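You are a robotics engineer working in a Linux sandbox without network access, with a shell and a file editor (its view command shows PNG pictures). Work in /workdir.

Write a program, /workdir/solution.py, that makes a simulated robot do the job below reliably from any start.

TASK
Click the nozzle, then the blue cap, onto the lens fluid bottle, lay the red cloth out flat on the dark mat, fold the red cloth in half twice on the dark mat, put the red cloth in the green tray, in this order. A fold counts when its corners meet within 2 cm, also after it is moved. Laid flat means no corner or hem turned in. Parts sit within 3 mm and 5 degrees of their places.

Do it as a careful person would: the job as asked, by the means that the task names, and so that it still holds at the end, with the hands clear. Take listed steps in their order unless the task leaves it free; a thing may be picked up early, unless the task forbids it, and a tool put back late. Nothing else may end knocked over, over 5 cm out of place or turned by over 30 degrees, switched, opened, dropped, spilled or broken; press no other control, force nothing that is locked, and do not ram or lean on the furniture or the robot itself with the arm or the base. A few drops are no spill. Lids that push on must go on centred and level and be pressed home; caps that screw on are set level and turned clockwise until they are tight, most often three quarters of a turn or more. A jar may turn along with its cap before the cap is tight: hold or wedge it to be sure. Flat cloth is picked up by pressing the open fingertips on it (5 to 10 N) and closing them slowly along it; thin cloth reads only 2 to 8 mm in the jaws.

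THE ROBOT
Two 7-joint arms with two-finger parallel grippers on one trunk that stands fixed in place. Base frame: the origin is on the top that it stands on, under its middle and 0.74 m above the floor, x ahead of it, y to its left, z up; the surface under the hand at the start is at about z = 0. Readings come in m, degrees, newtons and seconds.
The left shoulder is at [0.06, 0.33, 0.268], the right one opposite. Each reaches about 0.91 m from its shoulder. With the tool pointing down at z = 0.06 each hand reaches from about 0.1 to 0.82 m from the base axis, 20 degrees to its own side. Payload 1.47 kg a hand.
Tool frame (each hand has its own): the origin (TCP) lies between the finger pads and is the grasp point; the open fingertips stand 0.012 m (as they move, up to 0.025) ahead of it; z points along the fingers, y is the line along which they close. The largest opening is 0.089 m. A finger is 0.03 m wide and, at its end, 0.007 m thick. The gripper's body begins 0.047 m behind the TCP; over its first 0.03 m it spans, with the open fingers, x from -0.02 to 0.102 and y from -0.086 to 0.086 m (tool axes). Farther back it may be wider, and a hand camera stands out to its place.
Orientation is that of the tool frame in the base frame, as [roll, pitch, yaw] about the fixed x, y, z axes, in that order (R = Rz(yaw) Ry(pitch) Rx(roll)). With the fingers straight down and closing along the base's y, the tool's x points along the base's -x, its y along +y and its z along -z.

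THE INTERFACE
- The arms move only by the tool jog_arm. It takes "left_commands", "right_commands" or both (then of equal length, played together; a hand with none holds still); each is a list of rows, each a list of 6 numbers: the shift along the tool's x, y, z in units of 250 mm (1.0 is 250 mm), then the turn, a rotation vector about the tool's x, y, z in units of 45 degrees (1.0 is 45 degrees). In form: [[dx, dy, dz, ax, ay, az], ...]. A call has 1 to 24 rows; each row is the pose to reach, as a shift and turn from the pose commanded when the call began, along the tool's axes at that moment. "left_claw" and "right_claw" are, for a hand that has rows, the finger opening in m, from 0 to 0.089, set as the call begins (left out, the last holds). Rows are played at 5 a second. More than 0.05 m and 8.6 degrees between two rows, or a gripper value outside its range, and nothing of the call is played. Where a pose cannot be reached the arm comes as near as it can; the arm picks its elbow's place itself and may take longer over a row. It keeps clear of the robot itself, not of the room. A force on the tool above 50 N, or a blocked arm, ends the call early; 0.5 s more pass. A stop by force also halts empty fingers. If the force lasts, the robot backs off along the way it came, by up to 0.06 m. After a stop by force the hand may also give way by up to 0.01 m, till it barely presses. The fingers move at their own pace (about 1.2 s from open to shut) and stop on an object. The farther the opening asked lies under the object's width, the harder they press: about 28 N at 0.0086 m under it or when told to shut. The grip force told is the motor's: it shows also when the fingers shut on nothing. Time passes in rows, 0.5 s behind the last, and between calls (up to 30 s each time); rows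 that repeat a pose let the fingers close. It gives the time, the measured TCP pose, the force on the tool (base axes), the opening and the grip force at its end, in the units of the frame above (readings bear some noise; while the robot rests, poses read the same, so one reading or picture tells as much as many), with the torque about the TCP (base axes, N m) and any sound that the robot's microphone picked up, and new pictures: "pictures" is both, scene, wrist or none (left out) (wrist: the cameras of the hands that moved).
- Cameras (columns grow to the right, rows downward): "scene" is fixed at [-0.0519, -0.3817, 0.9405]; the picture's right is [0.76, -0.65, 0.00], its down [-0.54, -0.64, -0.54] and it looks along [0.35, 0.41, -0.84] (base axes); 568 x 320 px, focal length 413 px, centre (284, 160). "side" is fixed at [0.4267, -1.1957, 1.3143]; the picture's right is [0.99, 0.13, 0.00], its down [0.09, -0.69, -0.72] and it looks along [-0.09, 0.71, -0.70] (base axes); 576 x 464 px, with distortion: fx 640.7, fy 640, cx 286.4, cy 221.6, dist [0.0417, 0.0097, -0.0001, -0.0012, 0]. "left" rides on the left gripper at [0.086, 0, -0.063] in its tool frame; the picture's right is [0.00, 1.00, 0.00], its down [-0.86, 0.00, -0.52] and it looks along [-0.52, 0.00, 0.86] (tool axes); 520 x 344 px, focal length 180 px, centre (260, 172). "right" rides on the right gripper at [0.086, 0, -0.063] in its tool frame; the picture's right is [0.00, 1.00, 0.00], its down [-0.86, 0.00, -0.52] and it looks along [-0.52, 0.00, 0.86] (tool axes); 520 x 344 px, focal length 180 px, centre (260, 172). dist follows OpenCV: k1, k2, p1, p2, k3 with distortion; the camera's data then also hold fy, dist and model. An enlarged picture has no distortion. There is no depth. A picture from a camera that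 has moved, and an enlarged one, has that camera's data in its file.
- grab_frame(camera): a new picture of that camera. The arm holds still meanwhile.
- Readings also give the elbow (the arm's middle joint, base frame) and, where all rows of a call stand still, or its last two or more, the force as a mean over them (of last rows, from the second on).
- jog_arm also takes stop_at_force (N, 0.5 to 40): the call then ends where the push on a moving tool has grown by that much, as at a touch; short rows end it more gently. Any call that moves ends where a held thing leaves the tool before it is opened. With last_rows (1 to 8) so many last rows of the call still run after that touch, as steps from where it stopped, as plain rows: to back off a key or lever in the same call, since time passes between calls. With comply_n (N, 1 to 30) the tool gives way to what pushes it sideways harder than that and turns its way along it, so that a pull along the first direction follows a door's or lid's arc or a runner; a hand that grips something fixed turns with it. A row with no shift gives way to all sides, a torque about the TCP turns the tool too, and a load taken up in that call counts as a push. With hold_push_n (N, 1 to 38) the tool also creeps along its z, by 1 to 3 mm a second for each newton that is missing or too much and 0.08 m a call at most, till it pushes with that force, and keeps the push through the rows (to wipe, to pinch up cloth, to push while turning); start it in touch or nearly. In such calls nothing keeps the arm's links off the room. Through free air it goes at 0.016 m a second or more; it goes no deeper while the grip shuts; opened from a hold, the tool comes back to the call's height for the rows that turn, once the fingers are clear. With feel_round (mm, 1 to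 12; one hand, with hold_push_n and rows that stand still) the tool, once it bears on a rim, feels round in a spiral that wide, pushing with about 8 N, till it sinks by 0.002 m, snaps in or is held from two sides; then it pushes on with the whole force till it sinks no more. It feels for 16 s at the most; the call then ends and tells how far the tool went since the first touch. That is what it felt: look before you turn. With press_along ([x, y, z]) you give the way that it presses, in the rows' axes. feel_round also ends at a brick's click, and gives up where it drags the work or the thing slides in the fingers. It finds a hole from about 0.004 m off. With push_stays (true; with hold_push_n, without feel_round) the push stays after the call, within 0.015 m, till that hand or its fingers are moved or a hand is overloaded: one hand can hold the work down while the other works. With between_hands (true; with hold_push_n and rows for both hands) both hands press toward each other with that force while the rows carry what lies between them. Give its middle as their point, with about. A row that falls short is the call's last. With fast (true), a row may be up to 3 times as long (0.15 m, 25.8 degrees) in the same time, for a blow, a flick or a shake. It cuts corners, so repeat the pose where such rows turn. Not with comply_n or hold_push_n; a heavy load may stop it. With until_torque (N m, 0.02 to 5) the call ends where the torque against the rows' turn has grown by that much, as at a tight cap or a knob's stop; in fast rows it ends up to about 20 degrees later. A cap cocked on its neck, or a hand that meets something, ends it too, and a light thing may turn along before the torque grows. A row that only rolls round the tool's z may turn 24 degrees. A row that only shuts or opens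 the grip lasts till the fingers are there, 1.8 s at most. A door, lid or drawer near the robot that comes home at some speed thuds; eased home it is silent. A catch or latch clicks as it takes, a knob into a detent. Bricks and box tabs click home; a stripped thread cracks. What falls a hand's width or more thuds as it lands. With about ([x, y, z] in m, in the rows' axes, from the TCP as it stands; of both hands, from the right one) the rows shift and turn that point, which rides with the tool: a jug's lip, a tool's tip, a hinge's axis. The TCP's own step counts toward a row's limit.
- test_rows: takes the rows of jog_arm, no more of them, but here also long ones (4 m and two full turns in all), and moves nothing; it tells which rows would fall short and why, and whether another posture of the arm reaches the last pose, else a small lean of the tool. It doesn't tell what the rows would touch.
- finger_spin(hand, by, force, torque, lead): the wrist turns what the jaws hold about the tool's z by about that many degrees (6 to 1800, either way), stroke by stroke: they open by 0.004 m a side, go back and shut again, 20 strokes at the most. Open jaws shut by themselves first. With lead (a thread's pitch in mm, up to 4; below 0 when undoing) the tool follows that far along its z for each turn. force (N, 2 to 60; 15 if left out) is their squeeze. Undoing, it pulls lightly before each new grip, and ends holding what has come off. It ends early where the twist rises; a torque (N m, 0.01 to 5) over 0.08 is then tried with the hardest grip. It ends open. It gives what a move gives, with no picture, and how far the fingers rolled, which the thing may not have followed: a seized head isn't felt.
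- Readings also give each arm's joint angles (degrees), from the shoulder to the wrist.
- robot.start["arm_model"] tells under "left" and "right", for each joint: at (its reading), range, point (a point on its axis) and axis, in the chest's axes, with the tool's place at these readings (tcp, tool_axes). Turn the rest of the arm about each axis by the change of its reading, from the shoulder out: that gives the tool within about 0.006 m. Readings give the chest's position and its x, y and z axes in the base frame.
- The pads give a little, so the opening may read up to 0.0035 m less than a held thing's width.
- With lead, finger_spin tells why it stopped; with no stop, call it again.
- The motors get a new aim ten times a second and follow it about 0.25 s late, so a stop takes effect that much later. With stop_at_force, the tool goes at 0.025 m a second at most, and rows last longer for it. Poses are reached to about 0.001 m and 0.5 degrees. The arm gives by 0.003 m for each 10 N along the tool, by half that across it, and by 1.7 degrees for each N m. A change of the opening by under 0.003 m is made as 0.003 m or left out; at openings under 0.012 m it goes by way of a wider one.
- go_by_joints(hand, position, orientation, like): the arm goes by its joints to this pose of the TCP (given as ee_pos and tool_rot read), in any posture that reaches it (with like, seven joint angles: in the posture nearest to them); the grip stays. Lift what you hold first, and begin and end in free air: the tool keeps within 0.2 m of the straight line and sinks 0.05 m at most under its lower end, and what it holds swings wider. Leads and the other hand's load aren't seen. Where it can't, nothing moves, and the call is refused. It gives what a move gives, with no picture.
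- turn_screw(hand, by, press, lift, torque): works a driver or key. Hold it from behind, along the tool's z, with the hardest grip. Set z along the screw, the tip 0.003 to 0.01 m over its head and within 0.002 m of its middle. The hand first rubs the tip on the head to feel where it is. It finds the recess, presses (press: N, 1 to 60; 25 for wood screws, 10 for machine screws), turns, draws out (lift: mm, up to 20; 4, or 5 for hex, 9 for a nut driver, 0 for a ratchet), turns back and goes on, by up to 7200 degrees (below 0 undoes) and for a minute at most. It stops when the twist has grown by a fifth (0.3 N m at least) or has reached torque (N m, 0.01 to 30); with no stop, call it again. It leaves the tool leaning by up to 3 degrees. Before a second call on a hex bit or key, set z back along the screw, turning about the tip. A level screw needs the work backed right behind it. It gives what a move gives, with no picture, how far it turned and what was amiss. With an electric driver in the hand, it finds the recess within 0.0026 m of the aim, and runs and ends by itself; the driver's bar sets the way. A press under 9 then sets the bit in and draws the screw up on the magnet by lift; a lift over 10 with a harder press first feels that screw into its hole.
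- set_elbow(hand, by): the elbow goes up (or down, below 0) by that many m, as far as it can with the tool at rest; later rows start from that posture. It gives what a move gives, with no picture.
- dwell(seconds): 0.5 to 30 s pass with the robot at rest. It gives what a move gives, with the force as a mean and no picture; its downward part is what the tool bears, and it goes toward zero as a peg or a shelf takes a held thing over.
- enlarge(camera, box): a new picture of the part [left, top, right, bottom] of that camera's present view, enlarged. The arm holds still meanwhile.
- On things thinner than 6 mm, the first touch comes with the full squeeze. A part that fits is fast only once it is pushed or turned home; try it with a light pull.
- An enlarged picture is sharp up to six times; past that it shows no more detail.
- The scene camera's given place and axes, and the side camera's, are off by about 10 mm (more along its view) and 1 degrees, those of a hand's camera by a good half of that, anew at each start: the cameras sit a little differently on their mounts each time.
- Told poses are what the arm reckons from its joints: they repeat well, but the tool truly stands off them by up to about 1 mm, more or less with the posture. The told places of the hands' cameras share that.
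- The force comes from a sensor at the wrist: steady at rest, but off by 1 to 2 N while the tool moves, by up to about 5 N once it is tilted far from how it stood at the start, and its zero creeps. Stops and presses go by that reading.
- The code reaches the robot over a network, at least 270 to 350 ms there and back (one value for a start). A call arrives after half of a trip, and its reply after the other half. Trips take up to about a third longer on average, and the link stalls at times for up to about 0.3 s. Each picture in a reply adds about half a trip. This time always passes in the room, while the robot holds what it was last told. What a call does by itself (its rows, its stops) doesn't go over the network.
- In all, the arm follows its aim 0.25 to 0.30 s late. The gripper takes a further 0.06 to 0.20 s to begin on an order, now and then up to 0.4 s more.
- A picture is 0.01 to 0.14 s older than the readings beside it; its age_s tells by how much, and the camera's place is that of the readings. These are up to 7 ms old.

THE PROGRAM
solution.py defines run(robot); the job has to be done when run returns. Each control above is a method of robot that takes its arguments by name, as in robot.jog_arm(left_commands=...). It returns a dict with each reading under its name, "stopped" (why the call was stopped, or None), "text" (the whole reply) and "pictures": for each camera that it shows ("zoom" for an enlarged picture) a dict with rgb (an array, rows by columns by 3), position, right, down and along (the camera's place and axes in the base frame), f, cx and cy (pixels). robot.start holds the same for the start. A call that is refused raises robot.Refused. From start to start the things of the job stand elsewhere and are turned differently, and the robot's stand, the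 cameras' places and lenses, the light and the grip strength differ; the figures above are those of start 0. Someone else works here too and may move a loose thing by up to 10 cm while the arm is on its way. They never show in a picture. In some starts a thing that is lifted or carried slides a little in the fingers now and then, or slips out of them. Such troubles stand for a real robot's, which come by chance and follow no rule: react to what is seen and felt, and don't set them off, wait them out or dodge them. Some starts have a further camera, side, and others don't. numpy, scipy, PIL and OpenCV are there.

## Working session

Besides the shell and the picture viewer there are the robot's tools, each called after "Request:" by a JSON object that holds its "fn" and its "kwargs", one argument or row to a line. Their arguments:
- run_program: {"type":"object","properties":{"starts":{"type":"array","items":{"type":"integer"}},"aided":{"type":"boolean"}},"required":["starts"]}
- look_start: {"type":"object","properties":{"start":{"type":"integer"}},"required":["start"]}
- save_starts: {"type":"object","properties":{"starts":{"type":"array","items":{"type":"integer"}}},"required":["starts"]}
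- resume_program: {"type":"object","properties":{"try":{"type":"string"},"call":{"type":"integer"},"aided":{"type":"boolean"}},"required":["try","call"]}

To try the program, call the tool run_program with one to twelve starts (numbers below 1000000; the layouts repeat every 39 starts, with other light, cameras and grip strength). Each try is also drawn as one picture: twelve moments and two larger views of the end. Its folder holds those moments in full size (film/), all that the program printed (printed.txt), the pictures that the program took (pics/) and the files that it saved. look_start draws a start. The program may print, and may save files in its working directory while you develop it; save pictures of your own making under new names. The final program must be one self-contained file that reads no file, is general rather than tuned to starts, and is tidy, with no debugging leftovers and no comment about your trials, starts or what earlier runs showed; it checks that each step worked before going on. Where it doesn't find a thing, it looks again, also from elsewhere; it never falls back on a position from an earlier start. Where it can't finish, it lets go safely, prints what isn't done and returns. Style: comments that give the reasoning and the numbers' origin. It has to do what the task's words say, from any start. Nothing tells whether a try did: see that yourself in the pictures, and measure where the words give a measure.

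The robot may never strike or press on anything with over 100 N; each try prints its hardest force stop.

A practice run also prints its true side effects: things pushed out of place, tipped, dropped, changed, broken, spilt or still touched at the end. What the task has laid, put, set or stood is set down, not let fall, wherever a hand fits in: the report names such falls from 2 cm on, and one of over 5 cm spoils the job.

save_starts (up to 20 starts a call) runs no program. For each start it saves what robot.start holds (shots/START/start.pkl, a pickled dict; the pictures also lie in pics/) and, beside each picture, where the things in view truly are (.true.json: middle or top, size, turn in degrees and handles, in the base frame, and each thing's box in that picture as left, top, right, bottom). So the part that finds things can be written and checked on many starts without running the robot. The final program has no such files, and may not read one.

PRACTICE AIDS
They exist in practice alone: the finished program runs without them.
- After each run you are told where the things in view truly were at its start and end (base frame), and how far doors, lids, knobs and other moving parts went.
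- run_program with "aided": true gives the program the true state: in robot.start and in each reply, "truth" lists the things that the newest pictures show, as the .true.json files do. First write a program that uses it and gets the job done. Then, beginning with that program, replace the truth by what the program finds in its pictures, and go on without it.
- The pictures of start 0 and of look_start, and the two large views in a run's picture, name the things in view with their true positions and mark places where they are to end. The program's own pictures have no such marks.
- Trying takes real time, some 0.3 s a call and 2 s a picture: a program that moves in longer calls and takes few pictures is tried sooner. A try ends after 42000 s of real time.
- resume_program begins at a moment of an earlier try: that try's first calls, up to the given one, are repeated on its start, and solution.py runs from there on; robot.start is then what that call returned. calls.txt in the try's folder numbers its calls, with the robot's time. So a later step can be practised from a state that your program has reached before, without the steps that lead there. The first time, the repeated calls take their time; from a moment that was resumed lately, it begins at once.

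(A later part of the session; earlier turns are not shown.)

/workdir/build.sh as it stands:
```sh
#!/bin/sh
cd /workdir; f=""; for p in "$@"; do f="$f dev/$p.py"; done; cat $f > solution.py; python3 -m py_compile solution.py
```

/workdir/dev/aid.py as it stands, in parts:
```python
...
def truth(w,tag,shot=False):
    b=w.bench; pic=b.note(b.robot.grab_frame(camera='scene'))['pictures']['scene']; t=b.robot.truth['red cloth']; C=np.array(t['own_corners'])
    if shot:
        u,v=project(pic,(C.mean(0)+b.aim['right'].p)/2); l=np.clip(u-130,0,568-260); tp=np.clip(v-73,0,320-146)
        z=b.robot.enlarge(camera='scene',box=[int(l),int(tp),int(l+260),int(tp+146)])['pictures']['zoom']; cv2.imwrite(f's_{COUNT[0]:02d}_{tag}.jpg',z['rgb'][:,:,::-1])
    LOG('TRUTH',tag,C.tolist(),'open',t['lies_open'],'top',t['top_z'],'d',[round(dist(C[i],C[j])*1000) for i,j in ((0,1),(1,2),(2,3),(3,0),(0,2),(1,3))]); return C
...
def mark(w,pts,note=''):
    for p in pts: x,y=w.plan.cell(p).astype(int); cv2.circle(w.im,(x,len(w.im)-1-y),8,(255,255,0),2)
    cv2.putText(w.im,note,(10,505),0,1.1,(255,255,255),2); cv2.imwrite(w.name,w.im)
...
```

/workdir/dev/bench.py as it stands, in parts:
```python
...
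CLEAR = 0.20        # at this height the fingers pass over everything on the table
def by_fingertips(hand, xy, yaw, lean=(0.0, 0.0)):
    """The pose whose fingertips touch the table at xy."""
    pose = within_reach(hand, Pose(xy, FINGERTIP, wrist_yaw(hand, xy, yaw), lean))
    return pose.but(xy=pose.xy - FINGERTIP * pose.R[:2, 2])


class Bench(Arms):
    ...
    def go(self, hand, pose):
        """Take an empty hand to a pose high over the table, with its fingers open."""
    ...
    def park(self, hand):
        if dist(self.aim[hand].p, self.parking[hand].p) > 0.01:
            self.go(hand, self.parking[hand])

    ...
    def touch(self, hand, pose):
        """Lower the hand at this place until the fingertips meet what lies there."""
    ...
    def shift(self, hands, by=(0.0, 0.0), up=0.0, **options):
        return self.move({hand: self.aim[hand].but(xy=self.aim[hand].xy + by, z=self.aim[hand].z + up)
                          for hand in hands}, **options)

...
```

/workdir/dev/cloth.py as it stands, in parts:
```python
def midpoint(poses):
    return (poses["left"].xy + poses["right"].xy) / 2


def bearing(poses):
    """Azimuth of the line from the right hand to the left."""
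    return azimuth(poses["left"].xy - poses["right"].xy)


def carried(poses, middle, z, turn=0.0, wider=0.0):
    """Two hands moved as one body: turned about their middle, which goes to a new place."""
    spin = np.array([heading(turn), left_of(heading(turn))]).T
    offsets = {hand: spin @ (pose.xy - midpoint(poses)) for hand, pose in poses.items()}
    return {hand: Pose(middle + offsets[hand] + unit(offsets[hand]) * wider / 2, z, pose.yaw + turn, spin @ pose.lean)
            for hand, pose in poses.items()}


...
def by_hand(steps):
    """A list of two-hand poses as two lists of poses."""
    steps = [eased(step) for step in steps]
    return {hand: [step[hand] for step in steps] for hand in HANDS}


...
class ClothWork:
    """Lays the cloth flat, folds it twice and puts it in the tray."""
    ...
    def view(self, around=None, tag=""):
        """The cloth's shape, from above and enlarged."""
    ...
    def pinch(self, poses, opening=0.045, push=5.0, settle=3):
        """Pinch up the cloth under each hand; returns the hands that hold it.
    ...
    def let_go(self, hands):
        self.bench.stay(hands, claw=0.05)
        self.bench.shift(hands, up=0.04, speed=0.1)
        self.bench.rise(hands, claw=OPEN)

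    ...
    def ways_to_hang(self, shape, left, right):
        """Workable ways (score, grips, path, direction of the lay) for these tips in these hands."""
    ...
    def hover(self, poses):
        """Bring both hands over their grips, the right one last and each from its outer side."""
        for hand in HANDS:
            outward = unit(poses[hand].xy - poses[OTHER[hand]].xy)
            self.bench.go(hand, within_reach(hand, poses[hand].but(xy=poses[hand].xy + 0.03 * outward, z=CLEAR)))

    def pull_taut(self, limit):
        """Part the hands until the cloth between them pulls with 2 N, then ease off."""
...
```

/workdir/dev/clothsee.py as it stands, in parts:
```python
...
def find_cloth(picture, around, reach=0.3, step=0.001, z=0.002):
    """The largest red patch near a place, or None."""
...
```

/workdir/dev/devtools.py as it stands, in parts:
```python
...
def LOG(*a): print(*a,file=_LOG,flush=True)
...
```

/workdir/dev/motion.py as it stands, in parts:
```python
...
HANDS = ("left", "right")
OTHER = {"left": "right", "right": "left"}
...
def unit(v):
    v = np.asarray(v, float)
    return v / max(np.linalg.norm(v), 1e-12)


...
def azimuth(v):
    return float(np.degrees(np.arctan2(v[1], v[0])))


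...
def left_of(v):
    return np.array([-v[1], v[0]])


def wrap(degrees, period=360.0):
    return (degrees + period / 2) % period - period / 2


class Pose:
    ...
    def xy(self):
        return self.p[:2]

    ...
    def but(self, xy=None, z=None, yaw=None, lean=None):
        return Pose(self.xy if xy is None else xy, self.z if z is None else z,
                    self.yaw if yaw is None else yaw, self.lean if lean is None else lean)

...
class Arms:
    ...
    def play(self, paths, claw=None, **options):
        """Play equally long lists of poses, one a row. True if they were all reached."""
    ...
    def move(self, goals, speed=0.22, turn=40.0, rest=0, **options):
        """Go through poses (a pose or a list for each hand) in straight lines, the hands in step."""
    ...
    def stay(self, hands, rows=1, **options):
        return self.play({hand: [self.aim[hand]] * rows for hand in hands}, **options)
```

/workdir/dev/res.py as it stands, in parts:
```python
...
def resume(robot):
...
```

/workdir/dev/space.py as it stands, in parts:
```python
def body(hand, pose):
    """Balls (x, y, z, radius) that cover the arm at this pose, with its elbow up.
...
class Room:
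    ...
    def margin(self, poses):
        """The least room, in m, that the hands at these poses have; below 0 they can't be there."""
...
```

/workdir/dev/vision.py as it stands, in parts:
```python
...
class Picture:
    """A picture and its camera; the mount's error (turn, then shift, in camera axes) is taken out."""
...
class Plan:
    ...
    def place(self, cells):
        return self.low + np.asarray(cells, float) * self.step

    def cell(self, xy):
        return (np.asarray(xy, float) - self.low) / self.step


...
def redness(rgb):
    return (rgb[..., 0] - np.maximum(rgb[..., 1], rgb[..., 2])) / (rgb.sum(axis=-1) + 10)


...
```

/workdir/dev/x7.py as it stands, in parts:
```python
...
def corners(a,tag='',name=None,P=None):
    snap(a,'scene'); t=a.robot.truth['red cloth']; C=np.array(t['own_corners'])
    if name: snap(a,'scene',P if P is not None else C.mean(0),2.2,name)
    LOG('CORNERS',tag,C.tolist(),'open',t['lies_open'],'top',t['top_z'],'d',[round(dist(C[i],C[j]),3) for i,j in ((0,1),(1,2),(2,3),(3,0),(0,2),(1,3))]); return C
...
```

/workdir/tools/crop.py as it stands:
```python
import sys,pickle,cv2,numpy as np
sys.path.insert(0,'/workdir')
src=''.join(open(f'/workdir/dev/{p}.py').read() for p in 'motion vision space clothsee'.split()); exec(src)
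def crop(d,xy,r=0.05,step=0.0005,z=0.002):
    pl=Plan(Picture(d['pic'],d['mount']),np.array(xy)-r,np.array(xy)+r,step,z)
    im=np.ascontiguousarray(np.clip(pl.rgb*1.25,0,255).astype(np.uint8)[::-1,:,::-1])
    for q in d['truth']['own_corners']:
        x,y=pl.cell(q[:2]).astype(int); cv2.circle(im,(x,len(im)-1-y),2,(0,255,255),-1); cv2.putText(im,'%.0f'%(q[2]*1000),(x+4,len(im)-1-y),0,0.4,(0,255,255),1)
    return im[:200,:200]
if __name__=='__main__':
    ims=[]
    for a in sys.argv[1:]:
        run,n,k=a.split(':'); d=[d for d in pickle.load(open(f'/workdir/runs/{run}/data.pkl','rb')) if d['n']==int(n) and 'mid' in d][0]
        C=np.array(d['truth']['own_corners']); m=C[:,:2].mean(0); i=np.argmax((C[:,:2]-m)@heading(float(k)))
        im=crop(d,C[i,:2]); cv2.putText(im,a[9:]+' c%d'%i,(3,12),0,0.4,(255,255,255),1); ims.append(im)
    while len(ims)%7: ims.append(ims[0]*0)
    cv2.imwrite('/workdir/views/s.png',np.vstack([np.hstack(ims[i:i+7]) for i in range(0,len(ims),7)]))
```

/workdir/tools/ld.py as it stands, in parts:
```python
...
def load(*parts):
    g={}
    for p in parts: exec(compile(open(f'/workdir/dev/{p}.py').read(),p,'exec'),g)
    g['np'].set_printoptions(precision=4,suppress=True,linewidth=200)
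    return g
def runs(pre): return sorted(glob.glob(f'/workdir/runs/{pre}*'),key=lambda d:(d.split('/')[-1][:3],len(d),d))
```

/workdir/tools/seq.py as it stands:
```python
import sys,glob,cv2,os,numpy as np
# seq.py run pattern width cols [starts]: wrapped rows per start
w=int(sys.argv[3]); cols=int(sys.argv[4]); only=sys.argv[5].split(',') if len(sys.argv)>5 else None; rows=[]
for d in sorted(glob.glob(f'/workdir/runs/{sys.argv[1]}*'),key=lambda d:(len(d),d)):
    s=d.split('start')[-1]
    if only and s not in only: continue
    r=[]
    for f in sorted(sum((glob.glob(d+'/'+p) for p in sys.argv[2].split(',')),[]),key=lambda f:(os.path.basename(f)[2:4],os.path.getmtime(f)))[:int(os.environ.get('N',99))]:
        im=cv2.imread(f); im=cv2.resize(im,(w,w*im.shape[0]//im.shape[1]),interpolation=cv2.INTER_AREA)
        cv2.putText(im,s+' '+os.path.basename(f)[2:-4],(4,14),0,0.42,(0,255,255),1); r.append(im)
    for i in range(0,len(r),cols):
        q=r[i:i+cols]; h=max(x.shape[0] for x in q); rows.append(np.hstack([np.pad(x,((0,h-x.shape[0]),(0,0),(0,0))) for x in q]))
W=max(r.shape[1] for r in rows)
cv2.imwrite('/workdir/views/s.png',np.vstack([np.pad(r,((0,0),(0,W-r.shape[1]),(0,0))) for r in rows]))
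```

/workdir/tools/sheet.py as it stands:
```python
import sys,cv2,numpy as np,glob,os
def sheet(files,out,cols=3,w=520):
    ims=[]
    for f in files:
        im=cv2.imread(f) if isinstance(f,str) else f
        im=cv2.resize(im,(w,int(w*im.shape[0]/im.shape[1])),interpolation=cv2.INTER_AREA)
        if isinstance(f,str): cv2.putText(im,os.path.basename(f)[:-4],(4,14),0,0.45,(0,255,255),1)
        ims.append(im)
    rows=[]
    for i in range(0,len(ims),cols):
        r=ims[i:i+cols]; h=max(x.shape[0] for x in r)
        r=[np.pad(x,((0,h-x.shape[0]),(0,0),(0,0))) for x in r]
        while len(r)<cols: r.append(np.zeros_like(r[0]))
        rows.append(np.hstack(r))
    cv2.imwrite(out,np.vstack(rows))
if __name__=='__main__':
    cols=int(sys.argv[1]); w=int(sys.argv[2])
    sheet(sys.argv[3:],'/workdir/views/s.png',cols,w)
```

```bash
cd /workdir && for s in 47 79 83 122 157 161; do echo == $s; grep -E '^(LAID|RELEASED|FOLD1|PINCH|SKEW|PICK wider)' runs/023_start$s/log.txt | awk '/FOLD1/{f=1} f' | head -8 | cut -c1-120; done
```

```text
== 47
FOLD1 125 [0.4646 0.1919] 93
PINCH [('left', 0.0022, 27.4), ('right', 0.0022, 27.7)]
PICK wider 0.006
LAID 0 old across [3, 12] along [8, 9]
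LAID 1 skim150 across [5, 12] along [7, 8]
LAID 2 slope across [5, 10] along [7, 8]
LAID 3 skim135 across [5, 8] along [7, 6]
RELEASED old across [5, 7] along [7, 6] top 0.018
== 79
FOLD1 125 [0.4754 0.2007] 88
PINCH [('left', 0.002, 27.6), ('right', 0.002, 27.8)]
PICK wider 0.0
LAID 0 skim135 across [12, 1] along [1, 3]
LAID 1 middrag across [14, 3] along [3, 5]
LAID 2 slope across [12, 6] along [4, 5]
LAID 3 lowdrag across [11, 6] along [4, 5]
RELEASED old across [11, 6] along [4, 5] top 0.026
== 83
FOLD1 125 [0.4238 0.2327] 96
PINCH [('left', 0.002, 27.6), ('right', 0.002, 27.5)]
PICK wider 0.006
LAID 0 slope across [7, 9] along [5, 9]
LAID 1 old across [4, 1] along [4, 8]
LAID 2 skim135 across [6, 2] along [5, 8]
LAID 3 lowdrag across [6, 0] along [3, 7]
RELEASED drop across [7, 0] along [3, 9] top 0.019
== 122
FOLD1 125 [0.4641 0.2513] 91
PINCH [('left', 0.0019, 28.6), ('right', 0.0019, 27.7)]
PICK wider 0.006
LAID 0 skim135 across [19, 14] along [1, 3]
LAID 1 skim150 across [15, 12] along [3, 0]
LAID 2 old across [10, 10] along [3, 2]
LAID 3 slope across [10, 12] along [3, 3]
RELEASED low across [8, 5] along [2, 0] top 0.025
== 157
FOLD1 125 [0.4733 0.2019] 91
PINCH [('left', 0.0021, 27.6), ('right', 0.0021, 27.7)]
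PICK wider 0.0
LAID 0 old across [2, 13] along [3, 8]
LAID 1 skim150 across [2, 8] along [2, 8]
LAID 2 lowdrag across [3, 7] along [2, 8]
LAID 3 slope across [3, 8] along [2, 8]
RELEASED old across [3, 8] along [2, 8] top 0.018
== 161
```

```bash
cd /workdir
python3 - <<'E'
import pickle,glob
for r in ['011','012','022','023']:
    n=0
    for d in glob.glob(f'/workdir/runs/{r}*/data.pkl'):
        D=pickle.load(open(d,'rb')); n+=len(D)
    print(r,n,type(D[0]),D[0].keys() if isinstance(D[0],dict) else None, D[0]['truth'].keys() if isinstance(D[0],dict) and 'truth' in D[0] else '')
E
```

```text
011 71 <class 'dict'> dict_keys(['tag', 'pic', 'mount', 'truth', 'mid']) dict_keys(['name', 'centre', 'corners', 'top_z', 'own_corners', 'lies_open'])
012 78 <class 'dict'> dict_keys(['tag', 'pic', 'mount', 'truth', 'mid']) dict_keys(['name', 'centre', 'corners', 'top_z', 'own_corners', 'lies_open'])
022 272 <class 'dict'> dict_keys(['tag', 'n', 'pic', 'mount', 'truth', 'mid']) dict_keys(['name', 'centre', 'corners', 'top_z', 'own_corners', 'lies_open'])
023 125 <class 'dict'> dict_keys(['tag', 'n', 'pic', 'mount', 'truth', 'mid']) dict_keys(['name', 'centre', 'corners', 'top_z', 'own_corners', 'lies_open'])
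```

```bash
cd /workdir && cat > tools/tips.py <<'E'
import sys; sys.path.insert(0,'/workdir/tools')
from crop import *
import glob
def shapes(runs):
    for r in runs:
        for f in sorted(glob.glob(f'/workdir/runs/{r}*/data.pkl')):
            for d in pickle.load(open(f,'rb')):
                if 'mid' not in d or d['tag'] in('strip','packet','tray'): continue
                sh=find_cloth(Picture(d['pic'],d['mount']),d['mid'],0.26)
                if sh is None: continue
                C=np.array(d['truth']['own_corners']); sh.C=C; sh.open=d['truth']['lies_open']; sh.name=f.split('/')[-2]+':'+str(d.get('n'))
                for t in sh.tips:
                    q=np.linalg.norm(C[:,:2]-t.xy,axis=1); t.k=int(np.argmin(q)) if q.min()<0.011 else None; t.q=q.min()
                yield sh
def feats(sh,t):
    lum=np.log(sh.plan.rgb[...,0]+5); pale=redness(sh.plan.rgb)
    def at(img,pts):
        c=sh.plan.cell(pts); return ndimage.map_coordinates(img,[c[...,1],c[...,0]],order=1)
    n=len(sh.line); runs=[]; rims=[]; pal=[]
    for way,arm in zip((1,-1),t.arms):
        pts=sh.line[(t.index+way*np.arange(3,150))%n]; off=np.abs((pts-t.xy)@left_of(arm)); ok=off<0.003+0.12*np.arange(3,150)*0.002
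        runs.append((np.argmin(ok) if not ok.all() else 147)*0.002)
        p=pts[1:18]; inw=left_of(arm)*way
        rims.append(np.mean(at(lum,p+inw*0.003)-at(lum,p+inw*0.009))); pal.append(np.mean(at(pale,p+inw*0.008)-at(pale,p+inw*0.002)))
    g=np.array([t.xy+t.arms[0]*a+t.arms[1]*b for a in np.arange(0.004,0.035,0.003) for b in np.arange(0.004,0.035,0.003)])
    grad=np.hypot(ndimage.gaussian_filter(lum,1.2,order=(0,1)),ndimage.gaussian_filter(lum,1.2,order=(1,0)))
    return dict(ang=min(abs(t.angle-88),40),blunt=min(t.blunt,0.008)*1000,bend=min(t.bend,0.002)*1000,runmin=np.log(min(runs)+0.01),runmax=np.log(max(runs)+0.01),rim=max(np.abs(rims))*10,pale=max(pal)*10,
      std=np.log(np.std(at(lum,g))+0.005),grad=np.log(np.percentile(at(grad,g),90)+0.002))
if __name__=='__main__':
    X=[];Y=[]
    for sh in shapes(['011','012','022','023']):
        if sh.open>0.85: continue
        for t in sh.tips: f=feats(sh,t); X.append(list(f.values())); Y.append(t.k is not None)
    pickle.dump((list(f),np.array(X),np.array(Y)),open('/tmp/tips.pkl','wb'))
E
time python3 tools/tips.py; cat > /tmp/fit.py <<'E'
import pickle,numpy as np
from scipy import optimize
N,X,Y=pickle.load(open('/tmp/tips.pkl','rb')); print(len(Y),Y.mean())
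def fit(cols):
    A=np.c_[X[:,cols],np.ones(len(Y))]; s=2*Y-1
    r=optimize.minimize(lambda w:np.logaddexp(0,-s*(A@w)).mean(),np.zeros(A.shape[1])); p=A@r.x
    return r.fun,((p>0)==Y).mean(),r.x,Y[p>1.5].mean(),(p>1.5).sum()
cols=[]
while len(cols)<len(N):
    c=min((c for c in range(len(N)) if c not in cols),key=lambda c:fit(cols+[c])[0]); cols.append(c); r=fit(cols); print(N[c],'%.3f %.3f'%r[:2],r[2].round(2),r[3:])
E
python3 /tmp/fit.py
```

```text
2454 0.3471882640586797
ang 0.592 0.695 [-0.05  0.48] (np.float64(nan), np.int64(0))
pale 0.565 0.746 [-0.05 -1.61  0.97] (np.float64(0.3333333333333333), np.int64(3))
runmin 0.560 0.729 [-0.06 -1.77 -0.3   0.3 ] (np.float64(0.25), np.int64(4))
std 0.555 0.736 [-0.05 -1.65 -0.41 -0.33 -0.78] (np.float64(0.5), np.int64(2))
grad 0.555 0.734 [-0.06 -1.62 -0.4  -0.57  0.25 -0.47] (np.float64(0.25), np.int64(4))
rim 0.555 0.734 [-0.06 -1.62 -0.4  -0.57  0.27 -0.03 -0.4 ] (np.float64(0.3333333333333333), np.int64(3))
blunt 0.555 0.733 [-0.06 -1.63 -0.38 -0.57  0.26 -0.03  0.01 -0.37] (np.float64(0.3333333333333333), np.int64(3))
bend 0.555 0.734 [-0.06 -1.62 -0.39 -0.56  0.26 -0.03  0.02 -0.05 -0.37] (np.float64(0.5), np.int64(2))
runmax 0.555 0.734 [-0.06 -1.62 -0.4  -0.56  0.26 -0.03  0.02 -0.05  0.   -0.37] (np.float64(0.5), np.int64(2))
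real	0m57.581s
user	0m56.798s
sys	0m2.237s
/tmp/fit.py:7: RuntimeWarning: Mean of empty slice.
  return r.fun,((p>0)==Y).mean(),r.x,Y[p>1.5].mean(),(p>1.5).sum()
numpy/_core/_methods.py:144: RuntimeWarning: invalid value encountered in scalar divide
  ret = ret.dtype.type(ret / rcount)
```

```bash
cd /workdir && cat > /tmp/b.py <<'E'
import sys; sys.path.insert(0,'/workdir/tools')
from tips import *
rng=np.random.default_rng(1); P=[];Q=[];qs=[]
for sh in shapes(['022','023']):
    if sh.open>0.85: continue
    for t in sh.tips:
        f=feats(sh,t); qs.append(t.q)
        if f['ang']<14:
            R=np.array([t.inward,left_of(t.inward)]); a,b=np.meshgrid(np.arange(-0.04,0.04,0.0008),np.arange(-0.012,0.06,0.0008)); pts=t.xy+b[...,None]*R[0]+a[...,None]*R[1]
            c=sh.plan.cell(pts).astype(np.float32); im=np.clip(cv2.remap(sh.plan.rgb,c,None,cv2.INTER_LINEAR)*1.2,0,255).astype(np.uint8)[:,:,::-1].copy()
            cv2.putText(im,'%.0f'%(t.q*1000),(2,10),0,0.35,(0,255,255),1); (P if t.k is not None else Q).append(im)
print(len(P),len(Q),np.histogram(qs,np.arange(0,0.05,0.004))[0])
rows=[]
for L in (P,Q):
    L=[L[i] for i in rng.permutation(len(L))[:64]]
    rows+=[np.hstack(L[i:i+16]) for i in range(0,64,16)]; rows.append(rows[-1][:10]*0+255)
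cv2.imwrite('/workdir/views/s.png',np.vstack(rows))
E
python3 /tmp/b.py
```

```text
274 224 [382 122  41  28  54  59  83  79  51  54  53  53]
```

View /workdir/views/s.png

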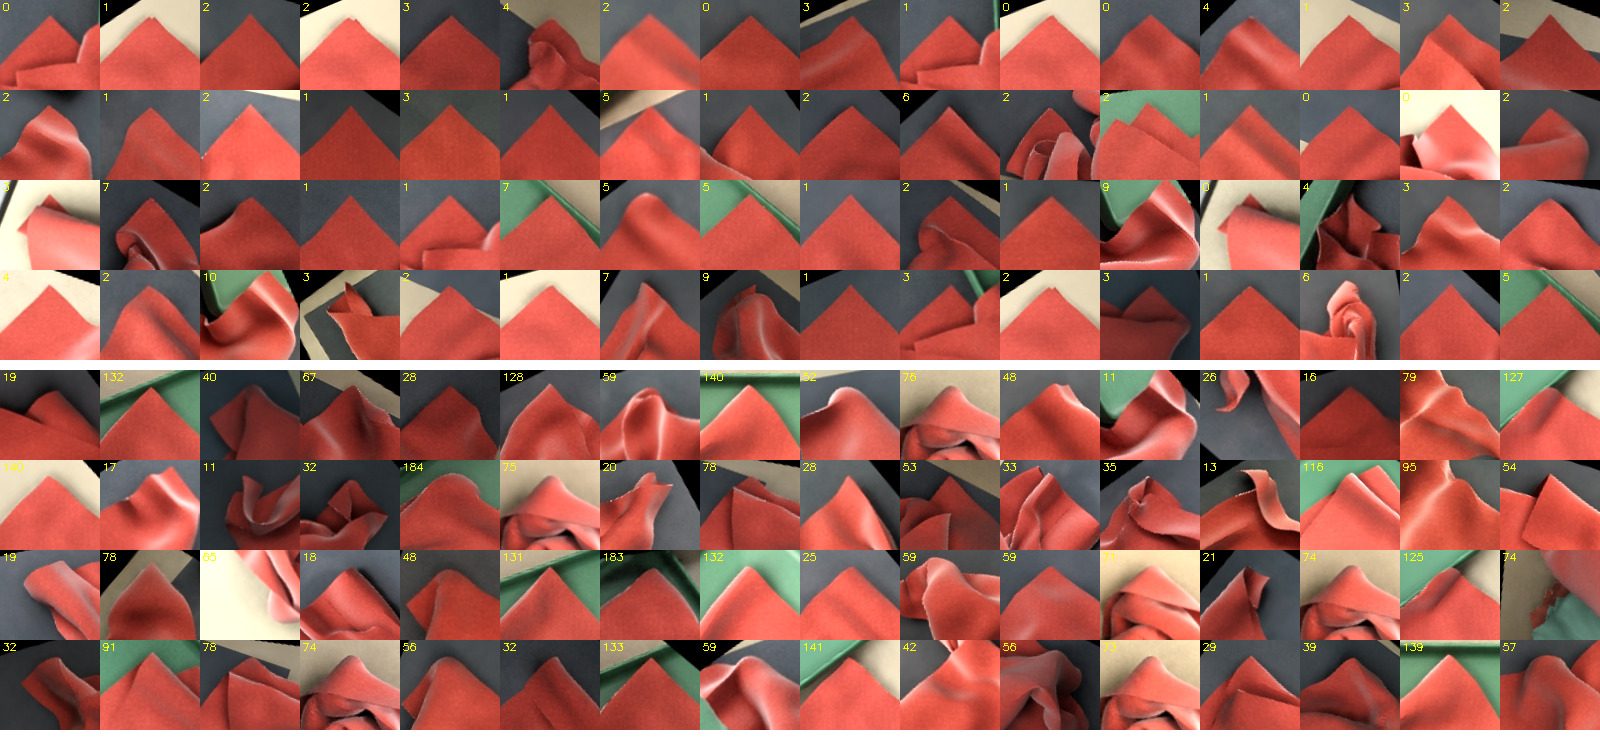

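```bash
cd /workdir && cat > /tmp/c.py <<'E'
import sys; sys.path.insert(0,'/workdir/tools')
from tips import *
def f2(sh,t):
    f=feats(sh,t); n=len(sh.line); rgb=sh.plan.rgb
    def at(pts):
        c=sh.plan.cell(pts).astype(np.float32); return cv2.remap(rgb,c,None,cv2.INTER_LINEAR)
    idx=(t.index+np.arange(-14,15))%n; p=sh.line[idx]; tang=sh.line[(idx+2)%n]-sh.line[(idx-2)%n]; inw=np.stack([-tang[:,1],tang[:,0]],1); inw/=np.linalg.norm(inw,axis=1,keepdims=True)
    offs=np.arange(-0.004,0.0101,0.001); c=at(p[:,None]+offs[None,:,None]*inw[:,None]); R=np.median(c[:,-4:,0]); G=c[...,1:].mean(-1)
    over=(G[:,3:10].max(1)-np.maximum(G[:,0],G[:,-3:].mean(1)))/R
    f['over']=np.log(np.clip(np.mean(np.clip(over,0,1)),0,1)+0.01); f['overmax']=np.log(np.percentile(np.clip(over,0,1),85)+0.01)
    w=G/c[...,0]; base=np.percentile(w[:,7:],20); f['white']=np.log(np.mean(np.clip(w[:,7:]-base,0,1))+0.005)
    g=np.array([[t.xy+t.arms[0]*a+t.arms[1]*b for a in np.arange(0.003,0.02,0.002)] for b in np.arange(0.003,0.02,0.002)]); q=np.log(at(g)[...,0]+5)
    f['std2']=np.log(q.std()+0.005); body=rgb[sh.mask]; f['dl']=abs(q.mean()-np.log(np.median(body[:,0])+5))
    f['dw']=np.log(np.clip((at(g)[...,1:].mean(-1)/at(g)[...,0]).mean()-np.percentile(body[:,1:].mean(-1)/body[:,0],30),0,1)+0.01)
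    return f
X=[];Y=[]
for sh in shapes(['012','022','023']):
    if sh.open>0.85 or sh.open<0.285: continue
    for t in sh.tips:
        if 0.009<t.q<0.018: continue
        f=f2(sh,t); X.append(list(f.values())); Y.append(t.k is not None)
pickle.dump((list(f),np.array(X),np.array(Y)),open('/tmp/tips.pkl','wb'))
E
python3 /tmp/c.py; python3 /tmp/fit.py 2>/dev/null | head -8
```

```text
1565 0.3840255591054313
over 0.593 0.703 [-0.84 -3.34] (np.float64(nan), np.int64(0))
ang 0.552 0.753 [-0.72 -0.04 -1.91] (np.float64(nan), np.int64(0))
pale 0.541 0.755 [-0.58 -0.04 -1.2  -1.06] (np.float64(1.0), np.int64(15))
runmin 0.529 0.757 [-0.59 -0.06 -1.5  -0.47 -2.09] (np.float64(0.96), np.int64(50))
white 0.525 0.762 [-0.51 -0.06 -1.49 -0.55 -0.34 -3.31] (np.float64(0.984375), np.int64(64))
dl 0.525 0.764 [-0.52 -0.06 -1.53 -0.53 -0.37  0.33 -3.42] (np.float64(0.9696969696969697), np.int64(66))
std 0.524 0.761 [-0.51 -0.06 -1.52 -0.55 -0.33  0.39 -0.12 -3.58] (np.float64(0.972972972972973), np.int64(74))/tmp/c.py:11: RuntimeWarning: invalid value encountered in divide
  w=G/c[...,0]; base=np.percentile(w[:,7:],20); f['white']=np.log(np.mean(np.clip(w[:,7:]-base,0,1))+0.005)
/tmp/c.py:14: RuntimeWarning: invalid value encountered in divide
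  f['dw']=np.log(np.clip((at(g)[...,1:].mean(-1)/at(g)[...,0]).mean()-np.percentile(body[:,1:].mean(-1)/body[:,0],30),0,1)+0.01)
```

```bash
cd /workdir && grep LOOK runs/023_start44/log.txt | cut -c1-150 | sed -n 4,6p; grep LOOK runs/023_start42/log.txt | cut -c1-150 | sed -n 7,8p; grep -n -E "enlarge" runs/023_start44/calls.txt | sed -n 4,6p | cut -c1-100;  grep -n -E "enlarge" runs/023_start42/calls.txt | sed -n 7,8p | cut -c1-100; grep -E "^(9[0-9]|10[0-9]) " runs/023_start44/calls.txt | cut -c1-80
```

```text
LOOK 4 flat call 76 t 173.7 area 0.945 open 0.92 top 0.023 sides [300. 289. 261. 280.] miss [10.  3.  6. 12.] d [291, 291, 231, 266, 411, 345] [(2, 90
LOOK 5 flat call 97 t 218.3 area 1.001 open 0.97 top 0.012 sides [290. 290. 283. 296.] miss [ 3.  4.  1. 18.] d [292, 288, 269, 277, 413, 382] [(None,
LOOK 6 flat call 118 t 266.2 area 1.007 open 0.98 top 0.011 sides [289. 294. 285. 295.] miss [ 3.  6.  0. 18.] d [293, 289, 273, 277, 416, 383] [(None
LOOK 7 flat call 130 t 295.2 area 0.993 open 0.95 top 0.02 sides [294. 292. 282. 292.] miss [ 3.  4. 23.  4.] d [293, 287, 272, 249, 413, 363] [(0, 99
LOOK 8 flat call 151 t 342.1 area 0.998 open 0.94 top 0.019 sides [294. 290. 283. 296.] miss [ 3.  3. 23.  4.] d [294, 290, 269, 252, 413, 365] [(0, 9
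76:76 174.5 s enlarge
97:97 219.1 s enlarge
118:118 267.2 s enlarge
130:130 296.1 s enlarge
151:151 343.1 s enlarge
90 208.0 s jog_arm
91 209.3 s jog_arm
92 210.8 s jog_arm
93 212.5 s jog_arm
94 216.2 s go_by_joints
95 218.3 s go_by_joints
96 218.7 s grab_frame
97 219.1 s enlarge
98 221.8 s go_by_joints
99 225.5 s go_by_joints
100 227.4 s jog_arm
101 229.8 s jog_arm
102 232.2 s jog_arm
103 234.8 s jog_arm
104 236.3 s jog_arm
105 237.6 s jog_arm
106 242.4 s jog_arm
107 244.0 s jog_arm
108 246.9 s jog_arm
109 252.2 s jog_arm
```

```bash
cd /workdir && cat > dev/r11.py <<'E'
RESUME='023'; CALLS={'44':97,'42':130}
def shake(b,poses,way,amp,pattern,up=0.0):
    mid,z=midpoint(poses),poses['left'].z
    steps=[carried(poses,mid+way*amp*k,z+up*k) for k in pattern]+[poses]*2
    t=b.reading['time']; b.play(by_hand(steps),fast=True); return b.reading['time']-t
def run(robot):
    b=resume(robot); w=ClothWork(b); sh=w.view(tag='flat')
    tips=sorted([t for t in sh.tips if t.k is not None and abs(t.angle-90)<25],key=lambda t:t.xy[0]*(1 if '44' in os.getcwd().split('start')[-1] or sh.corners[np.argmax(sh.missing),0]>sh.middle[0] else -1))[:2]
    L,R=sorted(tips,key=lambda t:-t.xy[1]); _,poses,path,way=max(w.ways_to_hang(sh,L,R),key=lambda o:o[0])
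    w.hover(poses); w.pinch(poses,push=6.0,settle=0); b.move(by_hand(path))
    taut,span=w.pull_taut(0.42); taut={h:p.but(lean=(0,0)) for h,p in taut.items()}
    hang=carried(taut,np.array([0.40,w.place[1]]),0.38); b.move(by_hand([hang]),rest=5); truth(w,'hang',shot=True)
    X=np.array([1.0,0])
    for name,amp,pat,up in (('a25',0.025,[1,-1]*3,0),('a45',0.045,[1,-1]*3,0),('b50',0.05,[1,1,-1,-1]*2,0),('a70',0.07,[1,-1]*3,0),('v',0.0,[1,-1]*3,0.05)):
        LOG('SHAKE',name,'took',shake(b,hang,X,amp,pat,up)); truth(w,name+'_0'); b.stay(HANDS,10); truth(w,name,shot=True)
    for l in open('log.txt'):
        if l.startswith(('LOOK','SHAKE','TRUTH','PINCH')): print(l.strip()[:190])
E
./build.sh motion vision space clothsee bench cloth fold2x devtools aid aid2 res r11
```

```text
(no output)
```

Request:
{"fn": "resume_program", "kwargs": {
  "try": "023_start44",
  "call": 97,
  "aided": true
}}

```text
start 44: the program ran to its end; ended at 289 s after 42 calls; force stops 0; side effects: wrap cloth is still touched; picture: runs/031_start44/film.png
truly, at the start (base frame, m): lens fluid bottle middle [0.129, 0.038, 0.037], turned -63.0 degrees; white dropper nozzle middle [0.327, -0.136, 0.014], turned 64.0 degrees; blue dropper cap middle [0.128, -0.04, 0.01], turned -149.0 degrees; red cloth middle [0.27, -0.279, 0.014], its own corners [[0.184, -0.219, 0.001], [0.226, -0.3, 0.001], [0.275, -0.408, 0.001], [0.384, -0.327, 0.001]], 28% lying open; dark mat top [0.405, 0.18, 0.0], turned 90.0 degrees; cloth tray top [0.523, -0.09, 0.004], turned -84.0 degrees; green tray middle [0.523, -0.09, 0.011], turned -84.0 degrees
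truly, at the end (base frame, m): lens fluid bottle middle [0.129, 0.038, 0.037], turned -63.0 degrees; white dropper nozzle middle [0.327, -0.136, 0.014], turned 64.0 degrees; blue dropper cap middle [0.128, -0.04, 0.01], turned -149.0 degrees; red cloth middle [0.403, 0.224, 0.243], its own corners [[0.401, 0.37, 0.104], [0.39, 0.364, 0.343], [0.394, 0.075, 0.341], [0.383, 0.096, 0.121]], 11% lying open; dark mat top [0.405, 0.18, 0.0], turned 90.0 degrees; cloth tray top [0.523, -0.09, 0.004], turned -84.0 degrees; folded green t-shirt middle [0.305, 0.551, 0.03], turned -89.0 degrees; folded orange t-shirt middle [0.311, 0.557, 0.01], turned -91.0 degrees; green tray middle [0.523, -0.09, 0.011], turned -84.0 degrees; small yellow t-shirt middle [0.588, 0.57, 0.035], its own corners (two of the hem, then the upper outer ends) [[0.491, 0.549, 0.002], [0.581, 0.535, 0.001], [0.66, 0.5, 0.001], [0.554, 0.668, 0.001]], the middle of its top edge [0.686, 0.609, 0.008], 23% lying open
LOOK 1 flat call 4 t 221.0 area 1.001 open 0.97 top 0.012 sides [290. 290. 283. 296.] miss [ 3.  5.  0. 18.] d [292, 288, 269, 277, 413, 382] [(None, 134), (None, 131), (0, 102), (1, 95), (2
PINCH [('left', 0.0021, 27.7), ('right', 0.0021, 27.9)]
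TRUTH hang [[0.403, 0.371, 0.104], [0.388, 0.365, 0.345], [0.394, 0.074, 0.341], [0.383, 0.096, 0.123]] open 0.09 top 0.368 d [242, 291, 219, 276, 380, 349]
SHAKE a25 took 3.4000000000000057
TRUTH a25_0 [[0.406, 0.37, 0.103], [0.39, 0.364, 0.344], [0.394, 0.074, 0.341], [0.386, 0.095, 0.124]] open 0.11 top 0.368 d [242, 290, 218, 277, 380, 348]
TRUTH a25 [[0.402, 0.37, 0.103], [0.389, 0.364, 0.344], [0.394, 0.074, 0.341], [0.385, 0.095, 0.123]] open 0.1 top 0.368 d [241, 290, 219, 276, 380, 348]
SHAKE a45 took 3.8000000000000114
TRUTH a45_0 [[0.407, 0.369, 0.103], [0.389, 0.364, 0.344], [0.394, 0.075, 0.341], [0.392, 0.093, 0.121]] open 0.11 top 0.368 d [242, 289, 221, 277, 378, 351]
TRUTH a45 [[0.4, 0.369, 0.103], [0.389, 0.364, 0.344], [0.394, 0.075, 0.341], [0.386, 0.094, 0.122]] open 0.09 top 0.368 d [241, 289, 220, 276, 378, 350]
SHAKE b50 took 4.800000000000011
TRUTH b50_0 [[0.436, 0.371, 0.106], [0.39, 0.364, 0.344], [0.394, 0.075, 0.341], [0.421, 0.093, 0.122]] open 0.19 top 0.368 d [243, 289, 221, 279, 380, 352]
TRUTH b50 [[0.4, 0.37, 0.104], [0.39, 0.364, 0.344], [0.394, 0.075, 0.341], [0.383, 0.096, 0.122]] open 0.09 top 0.368 d [240, 289, 220, 275, 378, 348]
SHAKE a70 took 4.099999999999966
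TRUTH a70_0 [[0.409, 0.369, 0.104], [0.39, 0.364, 0.343], [0.394, 0.075, 0.341], [0.4, 0.092, 0.12]] open 0.12 top 0.368 d [240, 289, 222, 278, 378, 352]
TRUTH a70 [[0.4, 0.369, 0.104], [0.39, 0.364, 0.343], [0.394, 0.075, 0.341], [0.382, 0.096, 0.122]] open 0.1 top 0.368 d [239, 289, 220, 274, 378, 347]
SHAKE v took 4.400000000000034
TRUTH v_0 [[0.401, 0.37, 0.104], [0.39, 0.364, 0.343], [0.395, 0.075, 0.34], [0.385, 0.097, 0.12]] open 0.1 top 0.367 d [239, 289, 221, 274, 378, 348]
TRUTH v [[0.4, 0.369, 0.104], [0.39, 0.364, 0.343], [0.394, 0.075, 0.341], [0.383, 0.096, 0.121]] open 0.1 top 0.368 d [239, 289, 221, 274, 378, 348]
```

```bash
cd /workdir; python3 tools/sheet.py 3 520 runs/031_start44/s_01_hang.jpg runs/031_start44/s_01_b50.jpg runs/031_start44/s_01_v.jpg
```

```text
(no output)
```

View /workdir/views/s.png

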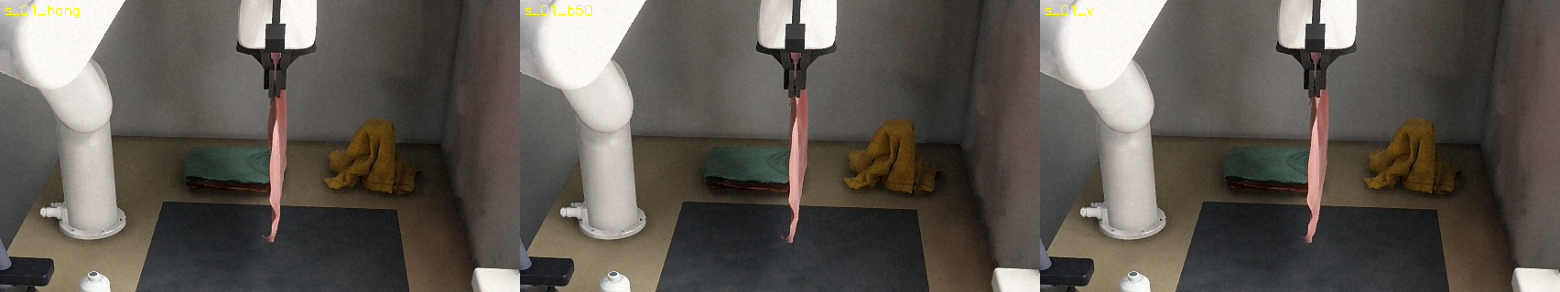

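```bash
cd /workdir && cat > dev/r12.py <<'E'
RESUME='023'; CALLS={'44':97,'42':130}
def sweep(w,pin,start,end,force,pin_force=8):
    b=w.bench; options=[]; way=azimuth(end-start)
    for hand in HANDS:
        for flip in (0,180):
            for turn in ((0,90,180,270) if pin is not None else (0,)):
                poses={hand:by_fingertips(hand,start,way+90+flip)}
                if pin is not None: poses[OTHER[hand]]=by_fingertips(OTHER[hand],pin,way+turn)
                after=dict(poses); after[hand]=poses[hand].but(xy=poses[hand].xy+end-start)
                options.append((min(w.room.margin(poses),w.room.margin(after),0.015)-sum(np.linalg.norm(p.lean) for p in poses.values())/3000,hand,poses,after))
    room,hand,poses,after=max(options,key=lambda o:o[0]); LOG('SWEEP room',room,hand); mark(w,[start,end],'sweep')
    if pin is None: b.park(OTHER[hand]); b.go(hand,poses[hand].but(z=CLEAR))
    else: b.park('right'); w.hover(poses)
    b.move({h:p.but(z=0.045) for h,p in poses.items()},claw=0.012,rest=1)
    for h,p in poses.items(): b.touch(h,p)
    if pin is not None: b.stay([OTHER[hand]],3,hold_push_n=pin_force)
    b.stay([hand],2,hold_push_n=force)
    b.move({hand:after[hand].but(z=b.aim[hand].z)},speed=0.03,rest=1,hold_push_n=force)
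    b.shift(list(poses),up=0.03,speed=0.05)
def corner_grips(w,sh,a,c,deep,along=0.012):
    C=sh.corners; out={}
    for h,i,j in (('left',a,c),('right',c,a)):
        al=unit(C[j]-C[i]); ac=left_of(al)*np.sign(left_of(al)@(sh.middle-C[i])); out[h]=(C[i]+al*along+ac*deep,azimuth(-al))
    return {h:by_fingertips(h,xy,r) for h,(xy,r) in out.items()}
def lay(w,poses,way,drop,press=True):
    b=w.bench; w.hover(poses); w.pinch(poses,push=6.0,settle=0); x0=0.23 if way>0 else 0.585; x1=0.56 if way>0 else 0.30; m=midpoint(poses); turn=wrap(90-bearing(poses))
    b.move(by_hand([carried(poses,m+(np.array([x0,w.place[1]])-m)*t,0.14+0.22*min(1,2*t),turn*t) for t in np.linspace(0,1,5)]))
    taut,span=w.pull_taut(0.3); b.move(taut,rest=4); taut={h:p.but(lean=(0,0)) for h,p in taut.items()}
    b.move(by_hand([carried(taut,np.array([x,w.place[1]]),z) for x,z in ((x0+way*0.02,0.31),(x1-way*0.05,0.07),(x1,0.045),(x1-way*0.005,0.029+drop))]),speed=0.15)
    if press: b.stay(HANDS,2,hold_push_n=5); b.shift(HANDS,by=(way*0.025,0),speed=0.03,rest=1,claw=0.055,hold_push_n=5)
    w.let_go(HANDS)
def side(sh,direction):
    i=np.argsort(-sh.corners@direction)[:2]; return sorted(i,key=lambda k:-sh.corners[k,1])
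def run(robot):
    b=resume(robot); w=ClothWork(b); sh=w.view(tag='flat')
    k=int(np.argmax(sh.missing)); C=sh.corners[k]; u=unit(sh.middle-C); m=sh.missing[k]
    sweep(w,None,C+u*(m+0.009),C+u*(m+0.04),3); sh=w.view(tag='drag')
    lay(w,corner_grips(w,sh,*side(sh,np.array([-1,0])),0.03),1,0.0); sh=w.view(tag='over')
    k=side(sh,np.array([-1,0]))[1]; j=side(sh,np.array([-1,0]))[0]
    for n,(k,j) in enumerate(((k,j),side(sh,np.array([1,0])),side(sh,np.array([1,0]))[::-1])):
        C=sh.corners; al=unit(C[j]-C[k]); ac=left_of(al)*np.sign(left_of(al)@(sh.middle-C[k]))
        if n==0: sweep(w,C[j]-al*0.03+ac*0.02,C[k]+al*0.07+ac*0.017,C[k]-al*0.02+ac*0.017,3)
        else: sweep(w,C[k]+ac*0.24+al*0.03,C[k]+al*0.02+ac*0.07,C[k]+al*0.02-ac*0.045,3)
        w.view(tag='swept')
    for l in open('log.txt'):
        if l.startswith(('LOOK','SWEEP','PINCH')): print(l.strip()[:150])
E
./build.sh motion vision space clothsee bench cloth fold2x devtools aid aid2 res r12
```

```text
(no output)
```

Request:
{"fn": "resume_program", "kwargs": {
  "try": "023_start44",
  "call": 97,
  "aided": true
}}

```text
start 44: the program ran to its end; ended at 384 s after 80 calls; force stops 0; side effects: none; picture: runs/032_start44/film.png
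truly, at the start (base frame, m): lens fluid bottle middle [0.129, 0.038, 0.037], turned -63.0 degrees; white dropper nozzle middle [0.327, -0.136, 0.014], turned 64.0 degrees; blue dropper cap middle [0.128, -0.04, 0.01], turned -149.0 degrees; red cloth middle [0.27, -0.279, 0.014], its own corners [[0.184, -0.219, 0.001], [0.226, -0.3, 0.001], [0.275, -0.408, 0.001], [0.384, -0.327, 0.001]], 28% lying open; dark mat top [0.405, 0.18, 0.0], turned 90.0 degrees; cloth tray top [0.523, -0.09, 0.004], turned -84.0 degrees; green tray middle [0.523, -0.09, 0.011], turned -84.0 degrees
truly, at the end (base frame, m): lens fluid bottle middle [0.129, 0.038, 0.037], turned -63.0 degrees; white dropper nozzle middle [0.327, -0.136, 0.014], turned 64.0 degrees; blue dropper cap middle [0.128, -0.04, 0.01], turned -149.0 degrees; red cloth middle [0.476, 0.229, 0.001], its own corners [[0.342, 0.374, 0.004], [0.623, 0.373, 0.006], [0.623, 0.082, 0.002], [0.344, 0.101, 0.01]], 97% lying open; dark mat top [0.405, 0.18, 0.0], turned 90.0 degrees; cloth tray top [0.523, -0.09, 0.004], turned -84.0 degrees; green tray middle [0.523, -0.09, 0.011], turned -84.0 degrees
LOOK 1 flat call 4 t 221.0 area 1.000 open 0.97 top 0.012 sides [290. 290. 283. 296.] miss [ 4.  4.  1. 18.] d [292, 288, 269, 277, 413, 382] [(None, 
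SWEEP room 0.015 left
LOOK 2 drag call 14 t 240.6 area 0.993 open 0.96 top 0.015 sides [290. 293. 284. 291.] miss [ 3.  5.  3. 21.] d [292, 288, 265, 275, 413, 378] [(None,
PINCH [('left', 0.0021, 27.8), ('right', 0.0021, 27.9)]
LOOK 3 over call 35 t 283.5 area 0.887 open 0.85 top 0.015 sides [255. 294. 251. 293.] miss [ 0.  2. 16.  2.] d [226, 288, 205, 281, 374, 339] [(None,
SWEEP room 0.015 right
LOOK 4 swept call 50 t 313.3 area 0.893 open 0.85 top 0.016 sides [254. 292. 254. 295.] miss [ 1. -0.  7.  3.] d [226, 289, 221, 286, 376, 352] [(None
SWEEP room -0.02827353328921973 left
LOOK 5 swept call 65 t 348.7 area 0.992 open 0.95 top 0.016 sides [290. 286. 291. 288.] miss [-3.  9.  8.  2.] d [283, 291, 281, 281, 404, 399] [(2, 7
SWEEP room -0.017280137151738928 right
LOOK 6 swept call 80 t 383.0 area 0.989 open 0.97 top 0.01 sides [282. 282. 295. 291.] miss [-2.  8. 13.  4.] d [281, 291, 280, 273, 405, 390] [(2, 88
```

```bash
cd /workdir && python3 tools/seq.py 032 'v_*' 400 3
```

```text
(no output)
```

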